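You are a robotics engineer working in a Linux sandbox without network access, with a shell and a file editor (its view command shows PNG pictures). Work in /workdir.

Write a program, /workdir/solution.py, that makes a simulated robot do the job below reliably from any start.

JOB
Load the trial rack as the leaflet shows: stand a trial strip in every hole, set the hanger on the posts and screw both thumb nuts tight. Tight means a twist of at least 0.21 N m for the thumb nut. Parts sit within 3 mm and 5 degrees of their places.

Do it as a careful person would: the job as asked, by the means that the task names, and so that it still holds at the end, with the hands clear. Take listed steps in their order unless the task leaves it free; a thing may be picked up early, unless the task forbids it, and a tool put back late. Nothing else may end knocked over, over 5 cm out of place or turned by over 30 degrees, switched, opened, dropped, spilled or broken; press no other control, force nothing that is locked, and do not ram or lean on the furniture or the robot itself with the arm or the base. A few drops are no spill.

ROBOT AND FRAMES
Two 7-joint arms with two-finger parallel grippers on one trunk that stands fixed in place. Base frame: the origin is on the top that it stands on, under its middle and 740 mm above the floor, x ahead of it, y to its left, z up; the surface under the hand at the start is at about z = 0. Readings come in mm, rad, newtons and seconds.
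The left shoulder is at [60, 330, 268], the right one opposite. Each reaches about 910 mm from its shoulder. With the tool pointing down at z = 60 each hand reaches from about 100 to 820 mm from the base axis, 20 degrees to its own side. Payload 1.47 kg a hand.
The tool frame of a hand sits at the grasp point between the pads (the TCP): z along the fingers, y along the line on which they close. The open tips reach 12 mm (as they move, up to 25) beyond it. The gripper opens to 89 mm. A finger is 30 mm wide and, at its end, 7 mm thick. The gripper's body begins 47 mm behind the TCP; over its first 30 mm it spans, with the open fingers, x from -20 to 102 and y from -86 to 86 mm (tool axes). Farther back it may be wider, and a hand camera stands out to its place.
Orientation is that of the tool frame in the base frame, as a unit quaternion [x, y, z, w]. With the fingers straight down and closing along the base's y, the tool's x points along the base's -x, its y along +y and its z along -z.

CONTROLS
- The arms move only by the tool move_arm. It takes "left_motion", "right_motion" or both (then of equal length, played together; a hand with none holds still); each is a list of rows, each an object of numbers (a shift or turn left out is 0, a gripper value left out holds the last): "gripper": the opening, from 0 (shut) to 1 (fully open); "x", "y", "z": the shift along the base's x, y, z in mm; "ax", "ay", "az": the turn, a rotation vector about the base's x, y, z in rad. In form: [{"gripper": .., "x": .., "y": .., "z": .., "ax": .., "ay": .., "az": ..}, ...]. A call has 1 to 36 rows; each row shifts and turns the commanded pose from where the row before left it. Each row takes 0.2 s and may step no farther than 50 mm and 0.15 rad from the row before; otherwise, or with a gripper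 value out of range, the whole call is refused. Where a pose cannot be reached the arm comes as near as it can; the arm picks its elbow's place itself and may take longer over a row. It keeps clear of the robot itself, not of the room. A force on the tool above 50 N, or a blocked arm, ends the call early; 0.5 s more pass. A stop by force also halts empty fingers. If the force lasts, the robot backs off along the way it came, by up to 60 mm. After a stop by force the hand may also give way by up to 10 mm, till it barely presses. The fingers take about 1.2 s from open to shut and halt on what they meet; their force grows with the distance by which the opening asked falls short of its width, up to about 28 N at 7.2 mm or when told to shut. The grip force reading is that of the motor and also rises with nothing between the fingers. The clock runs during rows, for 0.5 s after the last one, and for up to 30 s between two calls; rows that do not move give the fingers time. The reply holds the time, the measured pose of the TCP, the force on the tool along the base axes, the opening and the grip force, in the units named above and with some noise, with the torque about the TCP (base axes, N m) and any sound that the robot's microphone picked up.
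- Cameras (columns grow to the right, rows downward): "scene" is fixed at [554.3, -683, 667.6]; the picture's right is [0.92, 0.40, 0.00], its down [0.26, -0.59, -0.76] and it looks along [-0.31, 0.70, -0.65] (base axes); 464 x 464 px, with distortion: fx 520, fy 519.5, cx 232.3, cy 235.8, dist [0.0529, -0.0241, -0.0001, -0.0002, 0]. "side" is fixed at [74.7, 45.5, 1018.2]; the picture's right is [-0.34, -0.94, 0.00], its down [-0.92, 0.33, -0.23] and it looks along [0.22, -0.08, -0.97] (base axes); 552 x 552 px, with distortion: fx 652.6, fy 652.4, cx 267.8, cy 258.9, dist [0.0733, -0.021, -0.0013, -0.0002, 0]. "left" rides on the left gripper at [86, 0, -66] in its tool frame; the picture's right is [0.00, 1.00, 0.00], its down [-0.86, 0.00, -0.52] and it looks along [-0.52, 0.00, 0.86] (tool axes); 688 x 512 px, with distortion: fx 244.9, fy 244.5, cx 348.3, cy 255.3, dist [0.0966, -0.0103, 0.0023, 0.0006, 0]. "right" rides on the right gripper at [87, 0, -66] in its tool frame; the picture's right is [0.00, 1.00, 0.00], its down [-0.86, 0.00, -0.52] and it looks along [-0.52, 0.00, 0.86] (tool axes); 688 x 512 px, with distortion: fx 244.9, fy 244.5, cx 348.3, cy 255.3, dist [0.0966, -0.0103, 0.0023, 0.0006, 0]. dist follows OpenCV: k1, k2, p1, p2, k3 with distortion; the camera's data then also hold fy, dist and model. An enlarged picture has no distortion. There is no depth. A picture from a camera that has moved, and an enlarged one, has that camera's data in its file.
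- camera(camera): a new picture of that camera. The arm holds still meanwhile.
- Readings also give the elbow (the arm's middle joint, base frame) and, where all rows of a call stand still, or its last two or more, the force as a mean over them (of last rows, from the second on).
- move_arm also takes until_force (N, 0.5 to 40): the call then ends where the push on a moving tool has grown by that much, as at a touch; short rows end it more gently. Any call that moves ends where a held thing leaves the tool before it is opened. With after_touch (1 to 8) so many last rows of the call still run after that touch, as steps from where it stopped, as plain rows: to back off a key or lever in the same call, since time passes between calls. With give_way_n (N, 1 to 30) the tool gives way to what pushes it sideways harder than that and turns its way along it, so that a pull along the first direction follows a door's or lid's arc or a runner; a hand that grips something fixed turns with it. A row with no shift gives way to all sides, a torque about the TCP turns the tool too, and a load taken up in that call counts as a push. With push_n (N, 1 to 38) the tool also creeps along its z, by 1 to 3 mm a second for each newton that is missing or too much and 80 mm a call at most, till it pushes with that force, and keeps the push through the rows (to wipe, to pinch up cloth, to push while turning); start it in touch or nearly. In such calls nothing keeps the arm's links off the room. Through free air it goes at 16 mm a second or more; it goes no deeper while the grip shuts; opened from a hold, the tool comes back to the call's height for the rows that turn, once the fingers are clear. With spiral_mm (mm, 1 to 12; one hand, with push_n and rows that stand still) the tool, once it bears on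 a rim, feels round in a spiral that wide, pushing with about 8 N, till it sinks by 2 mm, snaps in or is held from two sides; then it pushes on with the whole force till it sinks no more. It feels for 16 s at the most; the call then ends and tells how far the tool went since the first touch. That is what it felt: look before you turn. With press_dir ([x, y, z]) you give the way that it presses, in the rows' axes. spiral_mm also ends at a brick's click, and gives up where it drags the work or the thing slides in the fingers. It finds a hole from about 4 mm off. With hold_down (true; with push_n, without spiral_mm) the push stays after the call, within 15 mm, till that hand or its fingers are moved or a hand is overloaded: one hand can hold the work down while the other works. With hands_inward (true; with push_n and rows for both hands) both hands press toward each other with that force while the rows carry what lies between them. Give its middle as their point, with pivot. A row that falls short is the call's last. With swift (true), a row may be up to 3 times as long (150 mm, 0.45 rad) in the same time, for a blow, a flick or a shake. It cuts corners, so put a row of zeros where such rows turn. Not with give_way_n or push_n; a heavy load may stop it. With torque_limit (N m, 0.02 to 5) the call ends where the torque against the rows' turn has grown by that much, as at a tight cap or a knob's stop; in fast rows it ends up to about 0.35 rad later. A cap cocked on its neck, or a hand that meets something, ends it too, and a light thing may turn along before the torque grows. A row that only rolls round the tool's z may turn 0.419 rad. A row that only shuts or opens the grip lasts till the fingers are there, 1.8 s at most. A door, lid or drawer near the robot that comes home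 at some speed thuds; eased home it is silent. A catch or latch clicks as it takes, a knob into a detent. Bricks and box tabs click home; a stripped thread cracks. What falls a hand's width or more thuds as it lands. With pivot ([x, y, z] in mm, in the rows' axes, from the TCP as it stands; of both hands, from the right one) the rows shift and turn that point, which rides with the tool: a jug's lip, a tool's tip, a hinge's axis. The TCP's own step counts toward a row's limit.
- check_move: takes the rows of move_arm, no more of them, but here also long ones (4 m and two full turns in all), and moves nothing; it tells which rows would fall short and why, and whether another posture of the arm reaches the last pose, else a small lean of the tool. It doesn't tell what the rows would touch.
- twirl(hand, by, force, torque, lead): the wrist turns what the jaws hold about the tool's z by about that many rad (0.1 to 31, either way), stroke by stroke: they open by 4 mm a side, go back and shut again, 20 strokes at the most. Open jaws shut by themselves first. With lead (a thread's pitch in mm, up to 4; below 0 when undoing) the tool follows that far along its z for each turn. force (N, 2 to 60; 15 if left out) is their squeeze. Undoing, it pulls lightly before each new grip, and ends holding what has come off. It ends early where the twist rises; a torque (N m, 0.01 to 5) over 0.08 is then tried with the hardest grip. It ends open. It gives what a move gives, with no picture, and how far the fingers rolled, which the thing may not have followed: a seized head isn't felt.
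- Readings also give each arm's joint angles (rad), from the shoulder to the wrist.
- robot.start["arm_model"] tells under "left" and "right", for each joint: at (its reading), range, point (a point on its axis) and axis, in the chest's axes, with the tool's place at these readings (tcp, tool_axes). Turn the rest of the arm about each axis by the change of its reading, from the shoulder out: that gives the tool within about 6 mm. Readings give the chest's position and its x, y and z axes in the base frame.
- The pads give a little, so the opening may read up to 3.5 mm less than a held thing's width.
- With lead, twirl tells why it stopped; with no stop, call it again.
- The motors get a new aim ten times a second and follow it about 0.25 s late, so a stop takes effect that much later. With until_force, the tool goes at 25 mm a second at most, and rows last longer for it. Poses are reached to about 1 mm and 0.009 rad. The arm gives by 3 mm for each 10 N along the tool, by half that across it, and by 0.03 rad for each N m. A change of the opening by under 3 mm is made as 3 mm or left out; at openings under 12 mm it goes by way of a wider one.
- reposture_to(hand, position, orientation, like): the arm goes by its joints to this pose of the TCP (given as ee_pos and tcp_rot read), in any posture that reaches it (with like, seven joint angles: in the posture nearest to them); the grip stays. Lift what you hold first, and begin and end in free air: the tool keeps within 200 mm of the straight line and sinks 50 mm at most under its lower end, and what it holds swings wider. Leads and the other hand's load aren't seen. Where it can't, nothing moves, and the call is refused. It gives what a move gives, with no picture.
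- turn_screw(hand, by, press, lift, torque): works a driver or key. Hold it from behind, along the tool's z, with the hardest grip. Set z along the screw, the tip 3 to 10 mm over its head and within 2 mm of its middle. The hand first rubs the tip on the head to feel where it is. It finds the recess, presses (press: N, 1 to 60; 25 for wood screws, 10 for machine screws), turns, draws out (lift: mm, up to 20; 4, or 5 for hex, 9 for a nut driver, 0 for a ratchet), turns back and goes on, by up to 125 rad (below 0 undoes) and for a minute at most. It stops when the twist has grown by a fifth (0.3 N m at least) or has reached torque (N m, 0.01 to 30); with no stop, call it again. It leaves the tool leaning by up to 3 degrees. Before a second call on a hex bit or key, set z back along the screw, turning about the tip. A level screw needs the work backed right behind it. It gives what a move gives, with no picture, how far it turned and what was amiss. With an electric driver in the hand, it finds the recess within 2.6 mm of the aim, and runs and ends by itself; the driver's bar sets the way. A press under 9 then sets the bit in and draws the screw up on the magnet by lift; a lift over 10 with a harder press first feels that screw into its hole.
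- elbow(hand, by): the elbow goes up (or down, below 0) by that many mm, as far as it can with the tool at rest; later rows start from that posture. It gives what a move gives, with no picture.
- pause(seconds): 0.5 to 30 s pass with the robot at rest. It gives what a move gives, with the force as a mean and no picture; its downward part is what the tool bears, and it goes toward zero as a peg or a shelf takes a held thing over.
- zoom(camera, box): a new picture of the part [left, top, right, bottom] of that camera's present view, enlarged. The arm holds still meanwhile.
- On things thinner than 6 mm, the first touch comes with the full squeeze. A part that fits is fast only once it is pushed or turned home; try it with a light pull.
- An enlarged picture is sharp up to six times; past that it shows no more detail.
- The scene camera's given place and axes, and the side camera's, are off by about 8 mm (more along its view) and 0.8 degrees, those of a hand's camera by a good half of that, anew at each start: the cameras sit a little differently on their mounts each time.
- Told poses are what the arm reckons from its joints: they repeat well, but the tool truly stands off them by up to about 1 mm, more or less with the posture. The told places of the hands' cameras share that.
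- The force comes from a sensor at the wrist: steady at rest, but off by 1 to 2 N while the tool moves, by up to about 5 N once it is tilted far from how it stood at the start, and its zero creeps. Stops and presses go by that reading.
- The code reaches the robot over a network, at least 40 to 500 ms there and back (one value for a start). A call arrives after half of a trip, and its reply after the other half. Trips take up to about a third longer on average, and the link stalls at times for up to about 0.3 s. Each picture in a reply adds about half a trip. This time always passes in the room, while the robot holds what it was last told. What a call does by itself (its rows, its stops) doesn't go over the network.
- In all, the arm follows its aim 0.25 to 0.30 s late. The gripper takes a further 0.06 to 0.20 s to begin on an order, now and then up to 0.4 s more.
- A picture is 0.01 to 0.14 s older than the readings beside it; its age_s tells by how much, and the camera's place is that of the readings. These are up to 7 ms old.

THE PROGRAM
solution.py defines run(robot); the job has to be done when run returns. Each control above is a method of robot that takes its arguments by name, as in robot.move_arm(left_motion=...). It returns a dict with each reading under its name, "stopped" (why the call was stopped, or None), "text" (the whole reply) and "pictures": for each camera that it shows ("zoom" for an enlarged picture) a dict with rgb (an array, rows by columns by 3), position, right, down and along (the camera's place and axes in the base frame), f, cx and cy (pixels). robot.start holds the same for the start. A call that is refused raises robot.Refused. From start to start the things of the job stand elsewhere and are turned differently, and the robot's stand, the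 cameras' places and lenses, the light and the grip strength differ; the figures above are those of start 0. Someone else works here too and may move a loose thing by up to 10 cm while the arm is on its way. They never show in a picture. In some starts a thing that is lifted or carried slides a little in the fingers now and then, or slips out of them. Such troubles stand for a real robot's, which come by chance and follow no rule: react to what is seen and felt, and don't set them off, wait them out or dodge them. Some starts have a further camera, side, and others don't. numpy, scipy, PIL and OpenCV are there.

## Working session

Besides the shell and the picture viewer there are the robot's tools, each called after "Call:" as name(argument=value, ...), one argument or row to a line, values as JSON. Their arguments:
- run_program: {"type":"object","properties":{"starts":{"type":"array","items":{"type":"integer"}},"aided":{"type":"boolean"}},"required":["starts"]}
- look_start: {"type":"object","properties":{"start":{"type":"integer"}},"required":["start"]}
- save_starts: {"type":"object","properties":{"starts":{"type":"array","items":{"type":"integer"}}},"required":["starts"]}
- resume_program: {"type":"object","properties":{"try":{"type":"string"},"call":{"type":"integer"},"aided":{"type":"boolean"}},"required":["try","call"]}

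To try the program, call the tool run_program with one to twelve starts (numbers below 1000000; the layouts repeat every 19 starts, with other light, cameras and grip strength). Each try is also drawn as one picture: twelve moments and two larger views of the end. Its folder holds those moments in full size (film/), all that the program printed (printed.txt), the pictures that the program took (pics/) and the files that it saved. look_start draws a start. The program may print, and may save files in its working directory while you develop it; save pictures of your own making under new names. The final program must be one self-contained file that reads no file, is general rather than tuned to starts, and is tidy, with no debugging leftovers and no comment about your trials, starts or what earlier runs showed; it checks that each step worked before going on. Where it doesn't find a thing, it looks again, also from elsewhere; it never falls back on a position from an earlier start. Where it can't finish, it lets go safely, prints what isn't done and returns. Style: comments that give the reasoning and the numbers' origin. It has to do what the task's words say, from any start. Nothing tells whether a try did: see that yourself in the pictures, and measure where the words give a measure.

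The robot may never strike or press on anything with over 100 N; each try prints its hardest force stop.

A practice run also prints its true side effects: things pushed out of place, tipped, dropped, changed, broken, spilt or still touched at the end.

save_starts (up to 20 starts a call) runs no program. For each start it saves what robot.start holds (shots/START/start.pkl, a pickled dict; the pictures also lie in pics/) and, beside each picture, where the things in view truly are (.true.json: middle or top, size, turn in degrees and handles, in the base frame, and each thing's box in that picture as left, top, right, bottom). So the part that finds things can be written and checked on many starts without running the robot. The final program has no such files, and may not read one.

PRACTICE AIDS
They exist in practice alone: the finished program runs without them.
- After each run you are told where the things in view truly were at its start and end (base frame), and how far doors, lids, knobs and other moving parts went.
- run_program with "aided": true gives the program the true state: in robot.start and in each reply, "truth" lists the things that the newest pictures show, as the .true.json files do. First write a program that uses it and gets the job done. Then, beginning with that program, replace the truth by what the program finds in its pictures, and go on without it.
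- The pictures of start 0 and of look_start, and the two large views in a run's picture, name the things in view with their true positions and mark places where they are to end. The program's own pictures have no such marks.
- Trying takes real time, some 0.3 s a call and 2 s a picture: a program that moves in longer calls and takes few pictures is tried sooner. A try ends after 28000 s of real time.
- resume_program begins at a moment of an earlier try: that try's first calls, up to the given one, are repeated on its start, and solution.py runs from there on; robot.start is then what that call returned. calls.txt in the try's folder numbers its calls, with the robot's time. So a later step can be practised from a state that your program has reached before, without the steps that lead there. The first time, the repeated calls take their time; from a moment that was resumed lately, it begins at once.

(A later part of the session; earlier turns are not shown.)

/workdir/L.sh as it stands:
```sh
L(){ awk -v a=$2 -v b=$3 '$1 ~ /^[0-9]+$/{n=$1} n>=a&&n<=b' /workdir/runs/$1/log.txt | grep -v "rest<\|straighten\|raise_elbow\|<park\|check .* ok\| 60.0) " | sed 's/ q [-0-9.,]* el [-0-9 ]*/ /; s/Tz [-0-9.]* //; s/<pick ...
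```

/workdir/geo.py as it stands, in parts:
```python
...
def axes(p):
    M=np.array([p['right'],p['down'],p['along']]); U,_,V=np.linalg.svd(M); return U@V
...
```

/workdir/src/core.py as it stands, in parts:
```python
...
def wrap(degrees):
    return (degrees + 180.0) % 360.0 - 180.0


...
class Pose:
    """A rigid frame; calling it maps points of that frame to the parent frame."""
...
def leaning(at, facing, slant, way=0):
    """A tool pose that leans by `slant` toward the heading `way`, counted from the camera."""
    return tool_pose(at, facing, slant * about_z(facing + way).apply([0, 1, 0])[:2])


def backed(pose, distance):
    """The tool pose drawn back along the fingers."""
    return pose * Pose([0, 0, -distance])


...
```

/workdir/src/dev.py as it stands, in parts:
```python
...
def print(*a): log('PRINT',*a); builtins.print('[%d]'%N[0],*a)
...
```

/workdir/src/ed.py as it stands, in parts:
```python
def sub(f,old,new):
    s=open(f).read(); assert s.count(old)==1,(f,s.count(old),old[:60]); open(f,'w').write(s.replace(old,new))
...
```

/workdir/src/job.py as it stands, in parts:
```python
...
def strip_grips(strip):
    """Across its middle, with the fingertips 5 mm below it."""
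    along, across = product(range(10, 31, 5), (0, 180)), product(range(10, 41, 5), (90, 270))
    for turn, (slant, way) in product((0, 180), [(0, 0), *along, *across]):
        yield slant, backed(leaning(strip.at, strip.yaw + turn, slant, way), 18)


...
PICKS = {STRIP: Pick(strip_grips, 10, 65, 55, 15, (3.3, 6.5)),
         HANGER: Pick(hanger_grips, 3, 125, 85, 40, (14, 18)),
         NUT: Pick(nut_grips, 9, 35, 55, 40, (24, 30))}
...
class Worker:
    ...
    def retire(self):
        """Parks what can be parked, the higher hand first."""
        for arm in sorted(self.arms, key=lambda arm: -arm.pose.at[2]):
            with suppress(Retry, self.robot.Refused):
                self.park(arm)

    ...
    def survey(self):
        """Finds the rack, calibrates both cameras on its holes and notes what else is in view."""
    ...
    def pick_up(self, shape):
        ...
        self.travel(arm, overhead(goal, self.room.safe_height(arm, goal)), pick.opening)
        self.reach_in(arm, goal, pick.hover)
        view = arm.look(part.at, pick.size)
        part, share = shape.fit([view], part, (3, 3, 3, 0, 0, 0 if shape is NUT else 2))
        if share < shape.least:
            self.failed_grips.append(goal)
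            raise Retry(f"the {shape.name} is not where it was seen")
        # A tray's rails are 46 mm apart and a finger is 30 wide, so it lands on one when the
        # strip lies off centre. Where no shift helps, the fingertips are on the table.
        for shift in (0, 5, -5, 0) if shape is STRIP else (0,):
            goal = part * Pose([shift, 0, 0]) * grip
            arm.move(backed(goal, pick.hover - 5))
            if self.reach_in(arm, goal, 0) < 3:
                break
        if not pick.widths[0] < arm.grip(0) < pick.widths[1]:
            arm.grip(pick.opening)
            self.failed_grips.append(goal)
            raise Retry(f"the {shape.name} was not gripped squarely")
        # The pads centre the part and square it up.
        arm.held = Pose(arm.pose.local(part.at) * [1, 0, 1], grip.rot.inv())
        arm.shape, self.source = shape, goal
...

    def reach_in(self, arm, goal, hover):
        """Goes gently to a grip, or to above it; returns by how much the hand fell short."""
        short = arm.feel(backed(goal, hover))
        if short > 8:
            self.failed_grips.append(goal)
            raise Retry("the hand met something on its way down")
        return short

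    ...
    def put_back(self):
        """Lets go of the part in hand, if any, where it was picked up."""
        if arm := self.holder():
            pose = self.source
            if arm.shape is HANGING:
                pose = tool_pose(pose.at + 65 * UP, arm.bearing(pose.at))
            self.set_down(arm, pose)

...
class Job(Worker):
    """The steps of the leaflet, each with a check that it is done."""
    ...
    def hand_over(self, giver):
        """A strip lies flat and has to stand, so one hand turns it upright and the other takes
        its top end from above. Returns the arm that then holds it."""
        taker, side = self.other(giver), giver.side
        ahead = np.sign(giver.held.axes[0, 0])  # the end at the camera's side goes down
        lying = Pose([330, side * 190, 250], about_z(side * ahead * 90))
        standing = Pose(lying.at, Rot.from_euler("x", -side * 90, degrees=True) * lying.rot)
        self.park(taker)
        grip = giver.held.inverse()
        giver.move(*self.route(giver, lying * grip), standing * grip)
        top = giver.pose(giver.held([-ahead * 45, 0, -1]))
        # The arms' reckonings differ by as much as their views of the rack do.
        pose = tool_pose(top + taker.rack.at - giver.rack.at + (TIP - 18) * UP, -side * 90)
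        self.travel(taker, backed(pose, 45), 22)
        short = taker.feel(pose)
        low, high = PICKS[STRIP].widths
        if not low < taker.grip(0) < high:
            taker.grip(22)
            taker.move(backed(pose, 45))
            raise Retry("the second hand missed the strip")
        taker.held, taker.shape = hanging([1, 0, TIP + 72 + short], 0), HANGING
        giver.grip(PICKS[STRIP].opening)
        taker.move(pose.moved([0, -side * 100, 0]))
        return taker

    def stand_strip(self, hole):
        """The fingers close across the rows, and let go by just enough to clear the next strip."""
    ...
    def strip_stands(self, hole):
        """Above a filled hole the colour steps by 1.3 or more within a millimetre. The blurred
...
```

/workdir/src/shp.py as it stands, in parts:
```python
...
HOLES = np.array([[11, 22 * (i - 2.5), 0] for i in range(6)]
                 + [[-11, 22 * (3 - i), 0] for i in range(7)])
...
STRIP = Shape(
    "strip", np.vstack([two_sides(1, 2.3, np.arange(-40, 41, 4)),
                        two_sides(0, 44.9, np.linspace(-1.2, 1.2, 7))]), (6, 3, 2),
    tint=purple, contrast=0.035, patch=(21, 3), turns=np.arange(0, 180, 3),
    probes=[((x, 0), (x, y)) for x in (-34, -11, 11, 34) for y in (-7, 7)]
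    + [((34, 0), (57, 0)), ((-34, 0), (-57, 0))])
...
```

Call:
run_program(
  starts=[187,206,225],
  aided=true,
)

```text
start 187: the program ran to its end; ended at 616 s after 350 calls; force stops 0; side effects: trial strip is still touched; picture: runs/038_start187/film.png
truly, at the start (base frame, mm): trial strip middle [147.0, 113.0, 14.0], turned -91.0 degrees; trial strip middle [182.0, 111.0, 14.0], turned -90.0 degrees; trial strip middle [216.0, 112.0, 14.0], turned -89.0 degrees; trial strip middle [250.0, 118.0, 14.0], turned -85.0 degrees; trial strip middle [284.0, 117.0, 14.0], turned -87.0 degrees; trial strip middle [318.0, 111.0, 14.0], turned -89.0 degrees; trial strip middle [352.0, 120.0, 14.0], turned -85.0 degrees; trial strip middle [170.0, -359.0, 14.0], turned -92.0 degrees; trial strip middle [199.0, -358.0, 14.0], turned -93.0 degrees; trial strip middle [238.0, -355.0, 14.0], turned -84.0 degrees; trial strip middle [267.0, -353.0, 14.0], turned -95.0 degrees; trial strip middle [301.0, -353.0, 14.0], turned -95.0 degrees; trial strip middle [355.0, -353.0, 14.0], turned -83.0 degrees; rack hanger middle [140.0, -55.0, 66.0], turned -90.0 degrees; thumb nut middle [69.0, -217.0, 7.0], turned 76.0 degrees; thumb nut middle [377.0, -177.0, 7.0], turned -99.0 degrees
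truly, at the end (base frame, mm): trial strip middle [147.0, 113.0, 14.0], turned -91.0 degrees; trial strip middle [182.0, 111.0, 14.0], turned -90.0 degrees; trial strip middle [216.0, 112.0, 14.0], turned -89.0 degrees; trial strip middle [250.0, 118.0, 14.0], turned -85.0 degrees; trial strip middle [284.0, 117.0, 14.0], turned -87.0 degrees; trial strip middle [318.0, 111.0, 14.0], turned -89.0 degrees; trial strip middle [352.0, 120.0, 14.0], turned -85.0 degrees; trial strip middle [290.0, -417.0, 309.0], turned 90.0 degrees; trial strip middle [266.0, -87.0, 60.0], turned 91.0 degrees; trial strip middle [266.0, -109.0, 60.0], turned 175.0 degrees; trial strip middle [265.0, -131.0, 60.0], turned 175.0 degrees; trial strip middle [266.0, -152.0, 60.0], turned 106.0 degrees; trial strip middle [266.0, -175.0, 60.0], turned 175.0 degrees; rack hanger middle [140.0, -55.0, 66.0], turned -90.0 degrees; thumb nut middle [69.0, -217.0, 7.0], turned 76.0 degrees; thumb nut middle [377.0, -177.0, 7.0], turned -99.0 degrees
[322] retry the hand met something on its way down
[343] retry the right hand did not arrive
[347] retry the right hand did not arrive
real 674 s

start 206: the program ran to its end; ended at 535 s after 294 calls; force stops 0; side effects: none; picture: runs/038_start206/film.png
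truly, at the start (base frame, mm): trial strip middle [147.0, 113.0, 14.0], turned -91.0 degrees; trial strip middle [182.0, 111.0, 14.0], turned -90.0 degrees; trial strip middle [216.0, 112.0, 14.0], turned -89.0 degrees; trial strip middle [250.0, 118.0, 14.0], turned -85.0 degrees; trial strip middle [284.0, 117.0, 14.0], turned -87.0 degrees; trial strip middle [318.0, 111.0, 14.0], turned -89.0 degrees; trial strip middle [352.0, 120.0, 14.0], turned -85.0 degrees; trial strip middle [170.0, -359.0, 14.0], turned -92.0 degrees; trial strip middle [199.0, -358.0, 14.0], turned -93.0 degrees; trial strip middle [238.0, -355.0, 14.0], turned -84.0 degrees; trial strip middle [267.0, -353.0, 14.0], turned -95.0 degrees; trial strip middle [301.0, -353.0, 14.0], turned -95.0 degrees; trial strip middle [355.0, -353.0, 14.0], turned -83.0 degrees; rack hanger middle [140.0, -55.0, 66.0], turned -90.0 degrees; thumb nut middle [69.0, -217.0, 7.0], turned 76.0 degrees; thumb nut middle [377.0, -177.0, 7.0], turned -99.0 degrees
truly, at the end (base frame, mm): trial strip middle [147.0, 113.0, 14.0], turned -91.0 degrees; trial strip middle [182.0, 111.0, 14.0], turned -90.0 degrees; trial strip middle [216.0, 112.0, 14.0], turned -89.0 degrees; trial strip middle [250.0, 118.0, 14.0], turned -85.0 degrees; trial strip middle [284.0, 117.0, 14.0], turned -87.0 degrees; trial strip middle [318.0, 111.0, 14.0], turned -89.0 degrees; trial strip middle [352.0, 120.0, 14.0], turned -85.0 degrees; trial strip middle [265.0, -65.0, 60.0], turned -91.0 degrees; trial strip middle [266.0, -87.0, 60.0], turned -180.0 degrees; trial strip middle [266.0, -109.0, 60.0], turned 174.0 degrees; trial strip middle [265.0, -132.0, 60.0], turned 175.0 degrees; trial strip middle [265.0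, -153.0, 60.0], turned 175.0 degrees; trial strip middle [266.0, -175.0, 60.0], turned 174.0 degrees; rack hanger middle [140.0, -55.0, 66.0], turned -90.0 degrees; thumb nut middle [69.0, -217.0, 7.0], turned 76.0 degrees; thumb nut middle [377.0, -177.0, 7.0], turned -99.0 degrees
real 600 s

start 225: the program ran to its end; ended at 616 s after 333 calls; force stops 0; side effects: none; picture: runs/038_start225/film.png
truly, at the start (base frame, mm): trial strip middle [147.0, 113.0, 14.0], turned -91.0 degrees; trial strip middle [182.0, 111.0, 14.0], turned -90.0 degrees; trial strip middle [216.0, 112.0, 14.0], turned -89.0 degrees; trial strip middle [250.0, 118.0, 14.0], turned -85.0 degrees; trial strip middle [284.0, 117.0, 14.0], turned -87.0 degrees; trial strip middle [318.0, 111.0, 14.0], turned -89.0 degrees; trial strip middle [352.0, 120.0, 14.0], turned -85.0 degrees; trial strip middle [170.0, -359.0, 14.0], turned -92.0 degrees; trial strip middle [199.0, -358.0, 14.0], turned -93.0 degrees; trial strip middle [238.0, -355.0, 14.0], turned -84.0 degrees; trial strip middle [267.0, -353.0, 14.0], turned -95.0 degrees; trial strip middle [301.0, -353.0, 14.0], turned -95.0 degrees; trial strip middle [355.0, -353.0, 14.0], turned -83.0 degrees; rack hanger middle [140.0, -55.0, 66.0], turned -90.0 degrees; thumb nut middle [69.0, -217.0, 7.0], turned 76.0 degrees; thumb nut middle [377.0, -177.0, 7.0], turned -99.0 degrees
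truly, at the end (base frame, mm): trial strip middle [147.0, 113.0, 14.0], turned -91.0 degrees; trial strip middle [182.0, 111.0, 14.0], turned -90.0 degrees; trial strip middle [216.0, 112.0, 14.0], turned -89.0 degrees; trial strip middle [250.0, 118.0, 14.0], turned -85.0 degrees; trial strip middle [284.0, 117.0, 14.0], turned -87.0 degrees; trial strip middle [318.0, 111.0, 14.0], turned -89.0 degrees; trial strip middle [352.0, 120.0, 14.0], turned -85.0 degrees; trial strip middle [266.0, -65.0, 60.0], turned -90.0 degrees; trial strip middle [266.0, -88.0, 60.0], turned 89.0 degrees; trial strip middle [266.0, -108.0, 60.0], turned 180.0 degrees; trial strip middle [266.0, -131.0, 60.0], turned 180.0 degrees; trial strip middle [266.0, -153.0, 60.0], turned 180.0 degrees; trial strip middle [266.0, -175.0, 60.0], turned 180.0 degrees; rack hanger middle [140.0, -55.0, 66.0], turned -90.0 degrees; thumb nut middle [69.0, -217.0, 7.0], turned 76.0 degrees; thumb nut middle [377.0, -177.0, 7.0], turned -99.0 degrees
real 668 s
```

```bash
cd /workdir; cp v/final_036.py solution.py; F(){ awk -v a=$2 -v b=$3 '$1 ~ /^[0-9]+$/{n=$1} n>=a&&n<=b' runs/$1/log.txt | grep -v "rest<\| 60.0) \|T trial" | sed 's/<pick_up<[a-z_]*//; s/STOP stopped in row \([0-9]*\) ([a-z ]*): the force on the tool changed.*/TOUCH\1/; s/  */ /g' | cut -c1-330; }; F 038_start187 300 350; echo; grep -n "pick_up\|hand_over" runs/038_start225/log.txt | grep -v "rest<" | tail -22 | cut -c1-230
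```

```text
300 516 L sink<seat<stand_strip<test [267. -88.3 111.9] 90.1 [0.7 0.4] F 0.4 -0.3 0.7 Tz 0.01 op 4.3 q 0.5,0.6,2.8 el 131 255 547 TOUCH22
302 518 L grip<stand_strip<test [267. -88.3 111.8] 90.1 [0.7 0.4] F 0.7 -0.4 0.3 Tz 0.01 op 13.0 q 0.5,0.6,2.8 el 131 255 547 
303 520 L move<stand_strip<test [267.1 -88.5 200.3] 90.2 [0.6 0.3] F 0.8 -0.6 0.0 Tz 0.01 op 13.0 q 0.5,0.6,2.7 el 92 278 559 
304 525 L move<travel<park<choose<look_at<inspect<parts<test [291.1 419.9 329.4] 90.0 [0.4 0.1] F 0.9 -0.5 0.1 Tz 0.0 op 13.0 q -0.0,-0.2,1.4 el -121 338 505 
305 526 L straighten<park<choose<look_at<inspect<parts<test [291.1 419.9 329.4] 90.0 [0.4 0.1] F 0.8 -0.6 0.1 Tz 0.0 op 13.0 q -0.1,-0.1,1.3 el -115 312 508 
306 528 R grip<choose<look_at<inspect<parts<test [ 289.8 -419.7 330.2] -89.8 [-0.2 -0. ] F -0.1 -0.1 0.3 Tz 0.01 op 88.9 q -0.1,-0.1,1.3 el -116 -311 507 
307 check right ok
308 530 R move<travel<look_at<inspect<parts<test [ 278.2 -298.8 333.5] -45.0 [-0. -0.4] F 0.0 -0.1 0.6 Tz 0.01 op 88.9 q 0.2,-0.0,0.9 el -134 -363 491 
310 ZOOM 31 right look<look_at<inspect<parts<test
 best [ 169.38 -359.61 10.8 ] yaw 87.5 tilt 0.0 to 0 share 1.00
311 533 R grip<choose<choose_grip<test [ 278.3 -298.7 333.7] -45.1 [-0. -0.4] F 0.0 0.0 0.3 Tz 0.01 op 15.1 q 0.2,-0.0,0.9 el -134 -363 492 
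312 check right ok
313 536 R move<travel<test [ 249. -363.2 181.5] -92.4 [ 1.4 25.5] F -0.2 0.2 0.1 Tz 0.02 op 15.1 q -0.1,-0.0,1.5 el -43 -317 547 
314 542 R feel<reach_in<test [ 200.8 -361.1 77.2] -92.4 [ 0.9 25.2] F 0.0 0.0 0.2 Tz 0.01 op 15.1 q -0.1,-0.0,1.5 el -36 -316 549 
316 ZOOM 32 right look<test
 fit strip [ 170.63 -359.36 14.51] yaw 87.7 d [ 0.3 -1.23 3.72 0. 0. 0.19] share 1.00
317 544 R move<test [ 198.8 -360.1 76.4] -92.4 [ 1.3 24.6] F -0.2 0.1 0.3 Tz 0.01 op 15.1 q -0.1,-0.0,1.5 el -40 -316 548 
318 548 R feel<reach_in<test [ 179.9 -360.4 33.5] -92.4 [ 1. 24.8] F -0.8 0.2 1.5 Tz 0.0 op 15.1 q -0.2,-0.0,1.5 el -8 -319 558 TOUCH10
319 548 R move<test [ 199.4 -354.6 75.9] -91.9 [ 0.9 25. ] F 0.1 0.4 0.0 Tz 0.03 op 15.1 q -0.1,0.0,1.5 el -39 -316 548 
320 552 R feel<reach_in<test [ 180.4 -355.3 33.4] -92.4 [ 1. 25.2] F -0.6 -0.2 2.3 Tz 0.01 op 15.1 q -0.1,0.0,1.5 el -6 -320 558 TOUCH10
321 553 R move<test [ 198.3 -365.5 76.3] -92.4 [ 1.1 25. ] F -0.2 0.0 0.2 Tz -0.01 op 15.1 q -0.2,-0.0,1.5 el -37 -313 549 
322 556 R feel<reach_in<test [ 183.1 -364.9 41.3] -92.5 [ 0.8 25.1] F 0.0 0.0 1.2 Tz 0.0 op 15.1 q -0.2,0.0,1.5 el -14 -316 556 TOUCH6
PRINT retry the hand met something on its way down
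323 559 R move<travel<park<retire<test [ 289.8 -420.2 330.3] -89.7 [-0.1 -0.1] F 0.2 -0.5 -0.1 Tz 0.01 op 15.1 q -0.2,-0.1,1.3 el -114 -302 508 
324 560 R straighten<park<retire<test [ 289.7 -420.1 330.2] -89.7 [-0.1 -0.1] F 0.1 0.1 0.4 Tz 0.01 op 15.1 q -0.2,-0.1,1.3 el -116 -309 507 
325 562 R grip<choose<look_at<inspect<parts<test [ 289.7 -420.2 330.2] -89.7 [-0.1 -0.1] F 0.0 -0.2 0.1 Tz 0.01 op 88.9 q -0.2,-0.1,1.3 el -116 -309 507 
326 check right ok
327 564 R move<travel<look_at<inspect<parts<test [ 278. -299.1 333.7] -45.0 [-0.3 -0. ] F 0.2 -0.1 0.3 Tz 0.01 op 88.9 q 0.2,-0.0,0.9 el -132 -365 493 
329 ZOOM 33 right look<look_at<inspect<parts<test
 best [ 169.25 -359.3 10.82] yaw 87.5 tilt 0.0 to 0 share 0.95
330 567 R grip<choose<choose_grip<test [ 278. -299. 333.5] -45.2 [-0.2 0.1] F 0.0 -0.1 0.2 Tz 0.01 op 14.4 q 0.2,-0.0,1.0 el -132 -364 493 
331 check right ok
332 571 R move<travel<test [ 249.6 -362.1 181.5] 87.8 [ 1. 25.1] F -0.3 0.0 0.3 Tz 0.0 op 14.4 q 0.8,-0.8,-1.1 el -41 -495 494 
333 572 R raise_elbow<travel<test [ 249.8 -362.4 181.7] 87.8 [ 0.9 25.1] F 0.0 0.2 0.2 Tz 0.02 op 14.4 q 0.3,-0.4,-1.4 el -51 -390 538 
334 579 R feel<reach_in<test [ 199.9 -360.8 77.1] 87.2 [ 1.2 25.1] F 0.0 0.1 0.2 Tz 0.02 op 14.4 q 0.3,-0.5,-1.4 el -46 -385 541 
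336 ZOOM 34 right look<test
 fit strip [ 170.28 -359.61 14.28] yaw 87.5 d [-0.27 -1.05 3.47 0. 0. -0.02] share 1.00
337 581 R move<test [ 198.5 -360.5 76.3] 87.3 [ 1.1 25.1] F -0.1 0.2 0.1 Tz 0.02 op 14.4 q 0.3,-0.5,-1.4 el -47 -385 540 
338 585 R feel<reach_in<test [ 180.4 -360.6 33.1] 87.8 [ 1.2 24.9] F -0.7 0.3 2.0 Tz 0.03 op 14.4 q 0.2,-0.5,-1.4 el -18 -377 552 TOUCH10
339 586 R move<test [ 198.5 -355.2 75.9] 87.3 [ 1. 24.7] F 0.0 0.1 0.4 Tz 0.0 op 14.4 q 0.3,-0.5,-1.4 el -49 -385 540 
340 589 R feel<reach_in<test [ 179.1 -355.2 33.2] 87.7 [ 0.9 25.1] F -0.8 -0.4 1.7 Tz 0.03 op 14.4 q 0.3,-0.5,-1.4 el -17 -377 552 TOUCH10
341 590 R grip<test [ 179.1 -355.2 33.2] 87.8 [ 0.9 25. ] F -0.1 0.0 0.3 Tz 0.01 op 5.0 q 0.3,-0.5,-1.4 el -17 -377 552 
342 598 R move<hand_over<stand_strip<test [ 321.4 -201.5 258.9] -101.6 [ 37.3 -31.3] F 0.2 -0.8 0.4 Tz 0.1 op 5.0 q -0.1,0.2,1.4 el -214 -302 382 
343 601 R move<hand_over<stand_strip<test [ 324.5 -204.6 253.2] -107.2 [ 57.3 -33.4] F 0.3 -0.6 0.6 Tz 0.09 op 5.0 q 0.6,-1.6,2.4 el -129 -522 141 
PRINT retry the right hand did not arrive
344 604 R move<travel<park<retire<test [ 289.8 -421.1 330.5] -89.9 [0.1 0.2] F 0.3 0.0 0.5 Tz 0.01 op 5.0 q 1.0,-0.6,2.1 el -56 -571 399 
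345 605 R raise_elbow<travel<park<retire<test [ 290. -421.1 330.3] -90.0 [0.1 0.2] F 0.1 0.0 0.3 Tz 0.01 op 5.0 q -0.0,-0.2,1.4 el -121 -340 504 
346 606 R straighten<park<retire<test [ 289.9 -421.1 330.1] -90.0 [0.1 0.2] F 0.1 0.3 0.2 Tz 0.01 op 5.0 q -0.1,-0.1,1.3 el -115 -313 508 
347 611 R move<hand_over<stand_strip<test [ 322.2 -203.9 254.9] -106.1 [ 53.2 -33.4] F 0.3 -0.8 0.5 Tz 0.1 op 5.0 q 0.7,-1.4,2.5 el -120 -534 147 
PRINT retry the right hand did not arrive
348 613 R move<travel<park<retire<test [ 290.7 -420.2 329.7] -90.0 [ 0.3 -0. ] F 0.0 0.3 0.0 Tz 0.01 op 5.0 q 1.0,-0.6,2.1 el -62 -566 403 
349 615 R raise_elbow<travel<park<retire<test [ 290.6 -420.7 329.1] -90.3 [0.2 0.2] F 0.0 0.1 0.4 Tz 0.01 op 5.0 q -0.2,-0.1,1.3 el -113 -306 509 
350 616 R straighten<park<retire<test [ 290.1 -420.6 329.5] -90.4 [0.2 0.2] F -0.1 -0.1 0.2 Tz 0.01 op 5.0 q -0.1,-0.1,1.3 el -115 -312 508 

289:243 461 L feel<hand_over<stand_strip<test [ 331.3 -189.1  301.2] 89.7 [-0.3  0. ] F 0.2 0.0 0.1 Tz 0.03 op 22.0 q 0.6,0.6,2.8 el 174 208 515 
290:244 463 L grip<hand_over<stand_strip<test [ 331.  -189.1  300.8] 89.6 [-0.4  0.1] F -0.9 -0.1 0.2 Tz 0.02 op 5.2 q 0.6,0.6,2.8 el 174 208 515 
291:245 464 R grip<hand_over<stand_strip<test [ 334.6 -206.6  248.1] -74.9 [87.1 23.2] F 0.4 1.7 -0.4 Tz 0.14 op 14.8 q -0.2,-0.2,0.5 el 129 -354 556 
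292:246 466 L move<hand_over<stand_strip<test [331.2 -88.3 300.7] 90.2 [-0.   0.2] F 0.4 0.4 0.3 Tz 0.02 op 5.2 q 0.4,0.6,2.6 el 109 276 557 
334:285 524 L move<travel<park<choose<look_at<inspect<parts<pick_up<stand_strip<test [289.8 419.4 328.9] 90.0 [ 0.  -0.2] F 0.5 0.0 0.0 Tz 0.01 op 12.8 q -0.0,-0.2,1.4 el -123 339 503 
335:286 526 L straighten<park<choose<look_at<inspect<parts<pick_up<stand_strip<test [289.7 419.4 328.5] 90.0 [ 0.  -0.2] F 0.3 0.0 0.0 Tz 0.01 op 12.8 q -0.1,-0.1,1.3 el -118 314 506 
336:287 527 R grip<choose<look_at<inspect<parts<pick_up<stand_strip<test [ 288.9 -420.3  330.9] -89.8 [-0.1  0.1] F 0.1 0.3 -0.5 Tz 0.02 op 88.8 q -0.1,-0.1,1.3 el -116 -311 507 
338:289 530 R move<travel<look_at<inspect<parts<pick_up<stand_strip<test [ 280.1 -296.6  333.6] -44.7 [-0.3 -0. ] F 0.3 0.0 -0.3 Tz 0.02 op 88.8 q 0.2,-0.0,0.9 el -131 -362 494 
340:291 ZOOM 31 right look<look_at<inspect<parts<pick_up<stand_strip<test
347:292 533 R grip<choose<choose_grip<pick_up<stand_strip<test [ 279.8 -296.7  333.9] -44.8 [-0.  -0.1] F -0.1 0.1 -0.3 Tz 0.02 op 14.8 q 0.2,-0.0,0.9 el -132 -362 494 
349:294 536 R move<travel<pick_up<stand_strip<test [ 249.4 -362.1  181.7] -92.5 [ 1.  25.1] F 0.3 1.6 0.6 Tz 0.11 op 14.8 q -0.1,0.0,1.5 el -46 -316 546 
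350:295 542 R feel<reach_in<pick_up<stand_strip<test [ 202.1 -359.3   77.7] -92.5 [ 1.2 25.1] F 0.4 1.0 0.0 Tz 0.08 op 14.8 q -0.1,0.0,1.5 el -36 -316 550 
352:297 ZOOM 32 right look<pick_up<stand_strip<test
354:298 544 R move<pick_up<stand_strip<test [ 199.5 -360.    75.8] -92.0 [ 0.9 25.1] F 0.5 1.2 -0.1 Tz 0.1 op 14.8 q -0.1,0.0,1.5 el -37 -316 549 
355:299 548 R feel<reach_in<pick_up<stand_strip<test [ 180.2 -358.3   33. ] -92.0 [ 0.8 24.5] F 1.3 1.8 4.3 Tz 0.1 op 14.8 q -0.2,0.0,1.5 el -10 -319 557 
356:300 549 R grip<pick_up<stand_strip<test [ 178.6 -358.1   31.1] -92.0 [ 1.1 25. ] F -0.2 0.8 1.9 Tz 0.08 op 5.2 q -0.2,0.0,1.5 el -6 -319 558 
357:301 556 R move<hand_over<stand_strip<test [ 338.4 -207.   251.4] -65.4 [81.5 37.5] F 0.5 1.9 -0.3 Tz 0.21 op 5.2 q -0.2,-0.2,0.5 el 158 -355 548 
358:302 562 L move<travel<hand_over<stand_strip<test [ 332.4 -189.   346.9] 90.1 [ 0.2 -0.1] F 0.5 -0.4 -0.1 Tz 0.01 op 22.0 q 0.7,0.6,2.8 el 175 196 507 
359:303 565 L feel<hand_over<stand_strip<test [ 332.4 -189.1  303.2] 90.0 [-0.2  0.2] F 0.2 -0.1 0.0 Tz 0.02 op 22.0 q 0.6,0.6,2.8 el 175 206 513 
360:304 566 L grip<hand_over<stand_strip<test [ 331.8 -189.1  303.4] 89.8 [-0.2  0.2] F -1.9 0.0 0.1 Tz 0.01 op 4.4 q 0.6,0.6,2.8 el 174 206 513 
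361:305 568 R grip<hand_over<stand_strip<test [ 337.9 -206.2  251.3] -65.6 [81.5 37.3] F 0.5 2.0 -0.3 Tz 0.21 op 14.8 q -0.2,-0.2,0.5 el 157 -355 548 
362:306 569 L move<hand_over<stand_strip<test [332.3 -88.  302.4] 90.0 [-0.3  0.3] F 0.3 -0.2 -0.3 Tz 0.02 op 4.4 q 0.4,0.6,2.6 el 108 276 557 
```

```bash
cd /workdir/src; mkdir -p bak37; cp core.py vis.py shp.py arm.py room.py job.py bak37/; grep -ln "def strip_grips\|def reach_in\|def hand_over" core.py vis.py shp.py arm.py room.py job.py
python3 - <<'E'
from ed import *
f='job.py'
sub(f,'''    """Across its middle, with the fingertips 5 mm below it."""
''','''    """Across its middle, with the fingertips 5 mm below it. A lean dips one of their edges
    toward the tray's floor, 7 mm below it, so the hand then goes less deep."""
''')
sub(f,"backed(leaning(strip.at, strip.yaw + turn, slant, way), 18)","backed(leaning(strip.at, strip.yaw + turn, slant, way), 18 + slant / 10)")
sub(f,'''        # strip lies off centre. Where no shift helps, the fingertips are on the table.
        for shift in (0, 5, -5, 0) if shape is STRIP else (0,):
''','''        # strip lies off centre: 4 mm early, or up to 14 if it leans. Where no shift helps, the
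        # fingertips are on the table.
        shifts, leeway = ((0, 5, -5, 0), 16) if shape is STRIP else ((0,), 8)
        for shift in shifts:
''')
sub(f,"if self.reach_in(arm, goal, 0) < 3:","if self.reach_in(arm, goal, 0, leeway) < 3:")
sub(f,"def reach_in(self, arm, goal, hover):","def reach_in(self, arm, goal, hover, leeway=8):")
sub(f,"        if short > 8:\n","        if short > leeway:\n")
sub(f,'''        ahead = np.sign(giver.held.axes[0, 0])  # the end at the camera's side goes down
''','''        along = giver.held.axes[0]
        ahead = np.sign(along[0])  # the end at the camera's side goes down
        across = [0, -ahead, 0]    # its roll is of no account, so it is taken as square to the pads
        giver.held = Pose(giver.held.at,
                          Rot.from_matrix(np.c_[along, across, np.cross(along, across)]))
''')
E
cat > t12.py <<'E'
def test(robot):
    job=Job(robot)
    job.survey()
    import zlib
    mode=zlib.crc32(robot.start['pictures']['left']['rgb'].tobytes())%3
    real=PICKS[STRIP]
    def only(turn,slant,way):
        def grips(strip):
            yaw=strip.yaw if abs(wrap(strip.yaw+90))<90 else strip.yaw+180
            yield 0, backed(leaning(strip.at, yaw + turn, slant, way), 18 + slant / 10)
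            for c,p in real.grips(strip): yield c+500,p
        return real._replace(grips=grips)
    plans=[[None,(0,20,0),(180,30,90),(0,35,270),(180,25,90),None],
           [None,(0,15,90),(0,30,180),(0,40,270),(0,30,270),(180,25,90)],
           [None,(180,15,270),(180,20,0),(180,35,90),None,(180,30,90)]][mode]
    print('mode',mode)
    for plan,hole in zip(plans,HOLES):
        for k in range(3):
            PICKS[STRIP]=only(*plan) if plan and k==0 else real
            try:
                job.stand_strip(hole); print(plan,'stands',job.strip_stands(hole)); break
            except Retry as e:
                print(plan,'retry',e); job.retire()
    job.put_back()
    job.retire()
E
./fin.sh | grep -v "undefined top"; ./mk.sh t12.py
```

```text
job.py
once: ['__call__', '__mul__']
1435 lines
```

Call:
run_program(
  starts=[187,206,225,244,263,282],
  aided=true,
)

```text
start 187: the program ran to its end; ended at 568 s after 329 calls; force stops 0; side effects: none; picture: runs/039_start187/film.png
truly, at the start (base frame, mm): trial strip middle [147.0, 113.0, 14.0], turned -91.0 degrees; trial strip middle [182.0, 111.0, 14.0], turned -90.0 degrees; trial strip middle [216.0, 112.0, 14.0], turned -89.0 degrees; trial strip middle [250.0, 118.0, 14.0], turned -85.0 degrees; trial strip middle [284.0, 117.0, 14.0], turned -87.0 degrees; trial strip middle [318.0, 111.0, 14.0], turned -89.0 degrees; trial strip middle [352.0, 120.0, 14.0], turned -85.0 degrees; trial strip middle [170.0, -359.0, 14.0], turned -92.0 degrees; trial strip middle [199.0, -358.0, 14.0], turned -93.0 degrees; trial strip middle [238.0, -355.0, 14.0], turned -84.0 degrees; trial strip middle [267.0, -353.0, 14.0], turned -95.0 degrees; trial strip middle [301.0, -353.0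, 14.0], turned -95.0 degrees; trial strip middle [355.0, -353.0, 14.0], turned -83.0 degrees; rack hanger middle [140.0, -55.0, 66.0], turned -90.0 degrees; thumb nut middle [69.0, -217.0, 7.0], turned 76.0 degrees; thumb nut middle [377.0, -177.0, 7.0], turned -99.0 degrees
truly, at the end (base frame, mm): trial strip middle [147.0, 113.0, 14.0], turned -91.0 degrees; trial strip middle [182.0, 111.0, 14.0], turned -90.0 degrees; trial strip middle [216.0, 112.0, 14.0], turned -89.0 degrees; trial strip middle [250.0, 118.0, 14.0], turned -85.0 degrees; trial strip middle [284.0, 117.0, 14.0], turned -87.0 degrees; trial strip middle [318.0, 111.0, 14.0], turned -89.0 degrees; trial strip middle [352.0, 120.0, 14.0], turned -85.0 degrees; trial strip middle [266.0, -66.0, 60.0], turned 91.0 degrees; trial strip middle [266.0, -88.0, 60.0], turned 88.0 degrees; trial strip middle [266.0, -109.0, 60.0], turned 0.0 degrees; trial strip middle [265.0, -130.0, 60.0], turned 179.0 degrees; trial strip middle [266.0, -153.0, 60.0], turned 179.0 degrees; trial strip middle [266.0, -174.0, 60.0], turned 179.0 degrees; rack hanger middle [140.0, -55.0, 66.0], turned -90.0 degrees; thumb nut middle [69.0, -217.0, 7.0], turned 76.0 degrees; thumb nut middle [377.0, -177.0, 7.0], turned -99.0 degrees
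[60] mode 0
[103] None stands True
[143] (0, 20, 0) stands True
[199] (180, 30, 90) stands True
[240] (0, 35, 270) stands True
[284] (180, 25, 90) stands True
[327] None stands True
real 651 s

start 206: the program ran to its end; ended at 571 s after 328 calls; force stops 0; side effects: none; picture: runs/039_start206/film.png
truly, at the start (base frame, mm): trial strip middle [147.0, 113.0, 14.0], turned -91.0 degrees; trial strip middle [182.0, 111.0, 14.0], turned -90.0 degrees; trial strip middle [216.0, 112.0, 14.0], turned -89.0 degrees; trial strip middle [250.0, 118.0, 14.0], turned -85.0 degrees; trial strip middle [284.0, 117.0, 14.0], turned -87.0 degrees; trial strip middle [318.0, 111.0, 14.0], turned -89.0 degrees; trial strip middle [352.0, 120.0, 14.0], turned -85.0 degrees; trial strip middle [170.0, -359.0, 14.0], turned -92.0 degrees; trial strip middle [199.0, -358.0, 14.0], turned -93.0 degrees; trial strip middle [238.0, -355.0, 14.0], turned -84.0 degrees; trial strip middle [267.0, -353.0, 14.0], turned -95.0 degrees; trial strip middle [301.0, -353.0, 14.0], turned -95.0 degrees; trial strip middle [355.0, -353.0, 14.0], turned -83.0 degrees; rack hanger middle [140.0, -55.0, 66.0], turned -90.0 degrees; thumb nut middle [69.0, -217.0, 7.0], turned 76.0 degrees; thumb nut middle [377.0, -177.0, 7.0], turned -99.0 degrees
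truly, at the end (base frame, mm): trial strip middle [147.0, 113.0, 14.0], turned -91.0 degrees; trial strip middle [182.0, 111.0, 14.0], turned -90.0 degrees; trial strip middle [216.0, 112.0, 14.0], turned -89.0 degrees; trial strip middle [250.0, 118.0, 14.0], turned -85.0 degrees; trial strip middle [284.0, 117.0, 14.0], turned -87.0 degrees; trial strip middle [318.0, 111.0, 14.0], turned -89.0 degrees; trial strip middle [352.0, 120.0, 14.0], turned -85.0 degrees; trial strip middle [265.0, -65.0, 60.0], turned -114.0 degrees; trial strip middle [265.0, -87.0, 60.0], turned -179.0 degrees; trial strip middle [265.0, -109.0, 60.0], turned -180.0 degrees; trial strip middle [265.0, -131.0, 60.0], turned -179.0 degrees; trial strip middle [266.0, -152.0, 60.0], turned 1.0 degrees; trial strip middle [266.0, -174.0, 60.0], turned -179.0 degrees; rack hanger middle [140.0, -55.0, 66.0], turned -90.0 degrees; thumb nut middle [69.0, -217.0, 7.0], turned 76.0 degrees; thumb nut middle [377.0, -177.0, 7.0], turned -99.0 degrees
[59] mode 2
[102] None stands True
[158] (180, 15, 270) stands True
[200] (180, 20, 0) stands True
[238] (180, 35, 90) stands True
[277] None stands True
[326] (180, 30, 90) stands True
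real 662 s

start 225: the program ran to its end; ended at 582 s after 314 calls; force stops 0; side effects: none; picture: runs/039_start225/film.png
truly, at the start (base frame, mm): trial strip middle [147.0, 113.0, 14.0], turned -91.0 degrees; trial strip middle [182.0, 111.0, 14.0], turned -90.0 degrees; trial strip middle [216.0, 112.0, 14.0], turned -89.0 degrees; trial strip middle [250.0, 118.0, 14.0], turned -85.0 degrees; trial strip middle [284.0, 117.0, 14.0], turned -87.0 degrees; trial strip middle [318.0, 111.0, 14.0], turned -89.0 degrees; trial strip middle [352.0, 120.0, 14.0], turned -85.0 degrees; trial strip middle [170.0, -359.0, 14.0], turned -92.0 degrees; trial strip middle [199.0, -358.0, 14.0], turned -93.0 degrees; trial strip middle [238.0, -355.0, 14.0], turned -84.0 degrees; trial strip middle [267.0, -353.0, 14.0], turned -95.0 degrees; trial strip middle [301.0, -353.0, 14.0], turned -95.0 degrees; trial strip middle [355.0, -353.0, 14.0], turned -83.0 degrees; rack hanger middle [140.0, -55.0, 66.0], turned -90.0 degrees; thumb nut middle [69.0, -217.0, 7.0], turned 76.0 degrees; thumb nut middle [377.0, -177.0, 7.0], turned -99.0 degrees
truly, at the end (base frame, mm): trial strip middle [147.0, 113.0, 14.0], turned -91.0 degrees; trial strip middle [182.0, 111.0, 14.0], turned -90.0 degrees; trial strip middle [216.0, 112.0, 14.0], turned -89.0 degrees; trial strip middle [250.0, 118.0, 14.0], turned -85.0 degrees; trial strip middle [284.0, 117.0, 14.0], turned -87.0 degrees; trial strip middle [318.0, 111.0, 14.0], turned -89.0 degrees; trial strip middle [352.0, 120.0, 14.0], turned -85.0 degrees; trial strip middle [265.0, -65.0, 60.0], turned -114.0 degrees; trial strip middle [264.0, -87.0, 60.0], turned -23.0 degrees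; trial strip middle [265.0, -109.0, 60.0], turned -180.0 degrees; trial strip middle [266.0, -131.0, 60.0], turned 180.0 degrees; trial strip middle [266.0, -152.0, 60.0], turned -87.0 degrees; trial strip middle [266.0, -174.0, 60.0], turned 180.0 degrees; rack hanger middle [140.0, -55.0, 66.0], turned -90.0 degrees; thumb nut middle [69.0, -217.0, 7.0], turned 76.0 degrees; thumb nut middle [377.0, -177.0, 7.0], turned -99.0 degrees
[59] mode 0
[102] None stands True
[143] (0, 20, 0) stands True
[188] (180, 30, 90) stands True
[226] (0, 35, 270) stands True
[269] (180, 25, 90) stands True
[312] None stands True
real 665 s

start 244: the program ran to its end; ended at 669 s after 332 calls; force stops 0; side effects: none; picture: runs/039_start244/film.png
truly, at the start (base frame, mm): trial strip middle [147.0, 113.0, 14.0], turned -91.0 degrees; trial strip middle [182.0, 111.0, 14.0], turned -90.0 degrees; trial strip middle [216.0, 112.0, 14.0], turned -89.0 degrees; trial strip middle [250.0, 118.0, 14.0], turned -85.0 degrees; trial strip middle [284.0, 117.0, 14.0], turned -87.0 degrees; trial strip middle [318.0, 111.0, 14.0], turned -89.0 degrees; trial strip middle [352.0, 120.0, 14.0], turned -85.0 degrees; trial strip middle [170.0, -359.0, 14.0], turned -92.0 degrees; trial strip middle [199.0, -358.0, 14.0], turned -93.0 degrees; trial strip middle [238.0, -355.0, 14.0], turned -84.0 degrees; trial strip middle [267.0, -353.0, 14.0], turned -95.0 degrees; trial strip middle [301.0, -353.0, 14.0], turned -95.0 degrees; trial strip middle [355.0, -353.0, 14.0], turned -83.0 degrees; rack hanger middle [140.0, -55.0, 66.0], turned -90.0 degrees; thumb nut middle [69.0, -217.0, 7.0], turned 76.0 degrees; thumb nut middle [377.0, -177.0, 7.0],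 turned -99.0 degrees
truly, at the end (base frame, mm): trial strip middle [147.0, 113.0, 14.0], turned -91.0 degrees; trial strip middle [182.0, 111.0, 14.0], turned -90.0 degrees; trial strip middle [216.0, 112.0, 14.0], turned -89.0 degrees; trial strip middle [250.0, 118.0, 14.0], turned -85.0 degrees; trial strip middle [284.0, 117.0, 14.0], turned -87.0 degrees; trial strip middle [318.0, 111.0, 14.0], turned -89.0 degrees; trial strip middle [352.0, 120.0, 14.0], turned -85.0 degrees; trial strip middle [266.0, -66.0, 60.0], turned 66.0 degrees; trial strip middle [266.0, -88.0, 60.0], turned -180.0 degrees; trial strip middle [266.0, -108.0, 60.0], turned 179.0 degrees; trial strip middle [266.0, -131.0, 60.0], turned 179.0 degrees; trial strip middle [266.0, -153.0, 60.0], turned -1.0 degrees; trial strip middle [266.0, -175.0, 60.0], turned 179.0 degrees; rack hanger middle [140.0, -55.0, 66.0], turned -90.0 degrees; thumb nut middle [69.0, -217.0, 7.0], turned 76.0 degrees; thumb nut middle [377.0, -177.0, 7.0], turned -99.0 degrees
[61] mode 2
[114] None stands True
[158] (180, 15, 270) stands True
[200] (180, 20, 0) stands True
[243] (180, 35, 90) stands True
[287] None stands True
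[330] (180, 30, 90) stands True
real 704 s

start 263: the program ran to its end; ended at 576 s after 330 calls; force stops 0; side effects: none; picture: runs/039_start263/film.png
truly, at the start (base frame, mm): trial strip middle [147.0, 113.0, 14.0], turned -91.0 degrees; trial strip middle [182.0, 111.0, 14.0], turned -90.0 degrees; trial strip middle [216.0, 112.0, 14.0], turned -89.0 degrees; trial strip middle [250.0, 118.0, 14.0], turned -85.0 degrees; trial strip middle [284.0, 117.0, 14.0], turned -87.0 degrees; trial strip middle [318.0, 111.0, 14.0], turned -89.0 degrees; trial strip middle [352.0, 120.0, 14.0], turned -85.0 degrees; trial strip middle [170.0, -359.0, 14.0], turned -92.0 degrees; trial strip middle [199.0, -358.0, 14.0], turned -93.0 degrees; trial strip middle [238.0, -355.0, 14.0], turned -84.0 degrees; trial strip middle [267.0, -353.0, 14.0], turned -95.0 degrees; trial strip middle [301.0, -353.0, 14.0], turned -95.0 degrees; trial strip middle [355.0, -353.0, 14.0], turned -83.0 degrees; rack hanger middle [140.0, -55.0, 66.0], turned -90.0 degrees; thumb nut middle [69.0, -217.0, 7.0], turned 76.0 degrees; thumb nut middle [377.0, -177.0, 7.0], turned -99.0 degrees
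truly, at the end (base frame, mm): trial strip middle [147.0, 113.0, 14.0], turned -91.0 degrees; trial strip middle [182.0, 111.0, 14.0], turned -90.0 degrees; trial strip middle [216.0, 112.0, 14.0], turned -89.0 degrees; trial strip middle [250.0, 118.0, 14.0], turned -85.0 degrees; trial strip middle [284.0, 117.0, 14.0], turned -87.0 degrees; trial strip middle [318.0, 111.0, 14.0], turned -89.0 degrees; trial strip middle [352.0, 120.0, 14.0], turned -85.0 degrees; trial strip middle [266.0, -64.0, 60.0], turned 67.0 degrees; trial strip middle [265.0, -87.0, 60.0], turned 86.0 degrees; trial strip middle [265.0, -109.0, 60.0], turned -110.0 degrees; trial strip middle [265.0, -130.0, 60.0], turned 180.0 degrees; trial strip middle [265.0, -151.0, 60.0], turned -66.0 degrees; trial strip middle [266.0, -174.0, 60.0], turned 180.0 degrees; rack hanger middle [140.0, -55.0, 66.0], turned -90.0 degrees; thumb nut middle [69.0, -217.0, 7.0], turned 76.0 degrees; thumb nut middle [377.0, -177.0, 7.0], turned -99.0 degrees
[59] mode 0
[102] None stands True
[144] (0, 20, 0) stands True
[198] (180, 30, 90) stands True
[241] (0, 35, 270) stands True
[285] (180, 25, 90) stands True
[328] None stands True
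real 649 s

start 282: the program ran to its end; ended at 543 s after 302 calls; force stops 0; side effects: none; picture: runs/039_start282/film.png
truly, at the start (base frame, mm): trial strip middle [147.0, 113.0, 14.0], turned -91.0 degrees; trial strip middle [182.0, 111.0, 14.0], turned -90.0 degrees; trial strip middle [216.0, 112.0, 14.0], turned -89.0 degrees; trial strip middle [250.0, 118.0, 14.0], turned -85.0 degrees; trial strip middle [284.0, 117.0, 14.0], turned -87.0 degrees; trial strip middle [318.0, 111.0, 14.0], turned -89.0 degrees; trial strip middle [352.0, 120.0, 14.0], turned -85.0 degrees; trial strip middle [170.0, -359.0, 14.0], turned -92.0 degrees; trial strip middle [199.0, -358.0, 14.0], turned -93.0 degrees; trial strip middle [238.0, -355.0, 14.0], turned -84.0 degrees; trial strip middle [267.0, -353.0, 14.0], turned -95.0 degrees; trial strip middle [301.0, -353.0, 14.0], turned -95.0 degrees; trial strip middle [355.0, -353.0, 14.0], turned -83.0 degrees; rack hanger middle [140.0, -55.0, 66.0], turned -90.0 degrees; thumb nut middle [69.0, -217.0, 7.0], turned 76.0 degrees; thumb nut middle [377.0, -177.0, 7.0], turned -99.0 degrees
truly, at the end (base frame, mm): trial strip middle [147.0, 113.0, 14.0], turned -91.0 degrees; trial strip middle [182.0, 111.0, 14.0], turned -90.0 degrees; trial strip middle [216.0, 112.0, 14.0], turned -89.0 degrees; trial strip middle [250.0, 118.0, 14.0], turned -85.0 degrees; trial strip middle [284.0, 117.0, 14.0], turned -87.0 degrees; trial strip middle [318.0, 111.0, 14.0], turned -89.0 degrees; trial strip middle [352.0, 120.0, 14.0], turned -85.0 degrees; trial strip middle [266.0, -65.0, 60.0], turned 72.0 degrees; trial strip middle [266.0, -87.0, 60.0], turned -178.0 degrees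; trial strip middle [266.0, -109.0, 60.0], turned -179.0 degrees; trial strip middle [266.0, -131.0, 60.0], turned -178.0 degrees; trial strip middle [266.0, -152.0, 60.0], turned -179.0 degrees; trial strip middle [266.0, -174.0, 60.0], turned -90.0 degrees; rack hanger middle [140.0, -55.0, 66.0], turned -90.0 degrees; thumb nut middle [69.0, -217.0, 7.0], turned 76.0 degrees; thumb nut middle [377.0, -177.0, 7.0], turned -99.0 degrees
[59] mode 1
[97] None stands True
[135] (0, 15, 90) stands True
[180] (0, 30, 180) stands True
[218] (0, 40, 270) stands True
[257] (0, 30, 270) stands True
[300] (180, 25, 90) stands True
real 631 s
```

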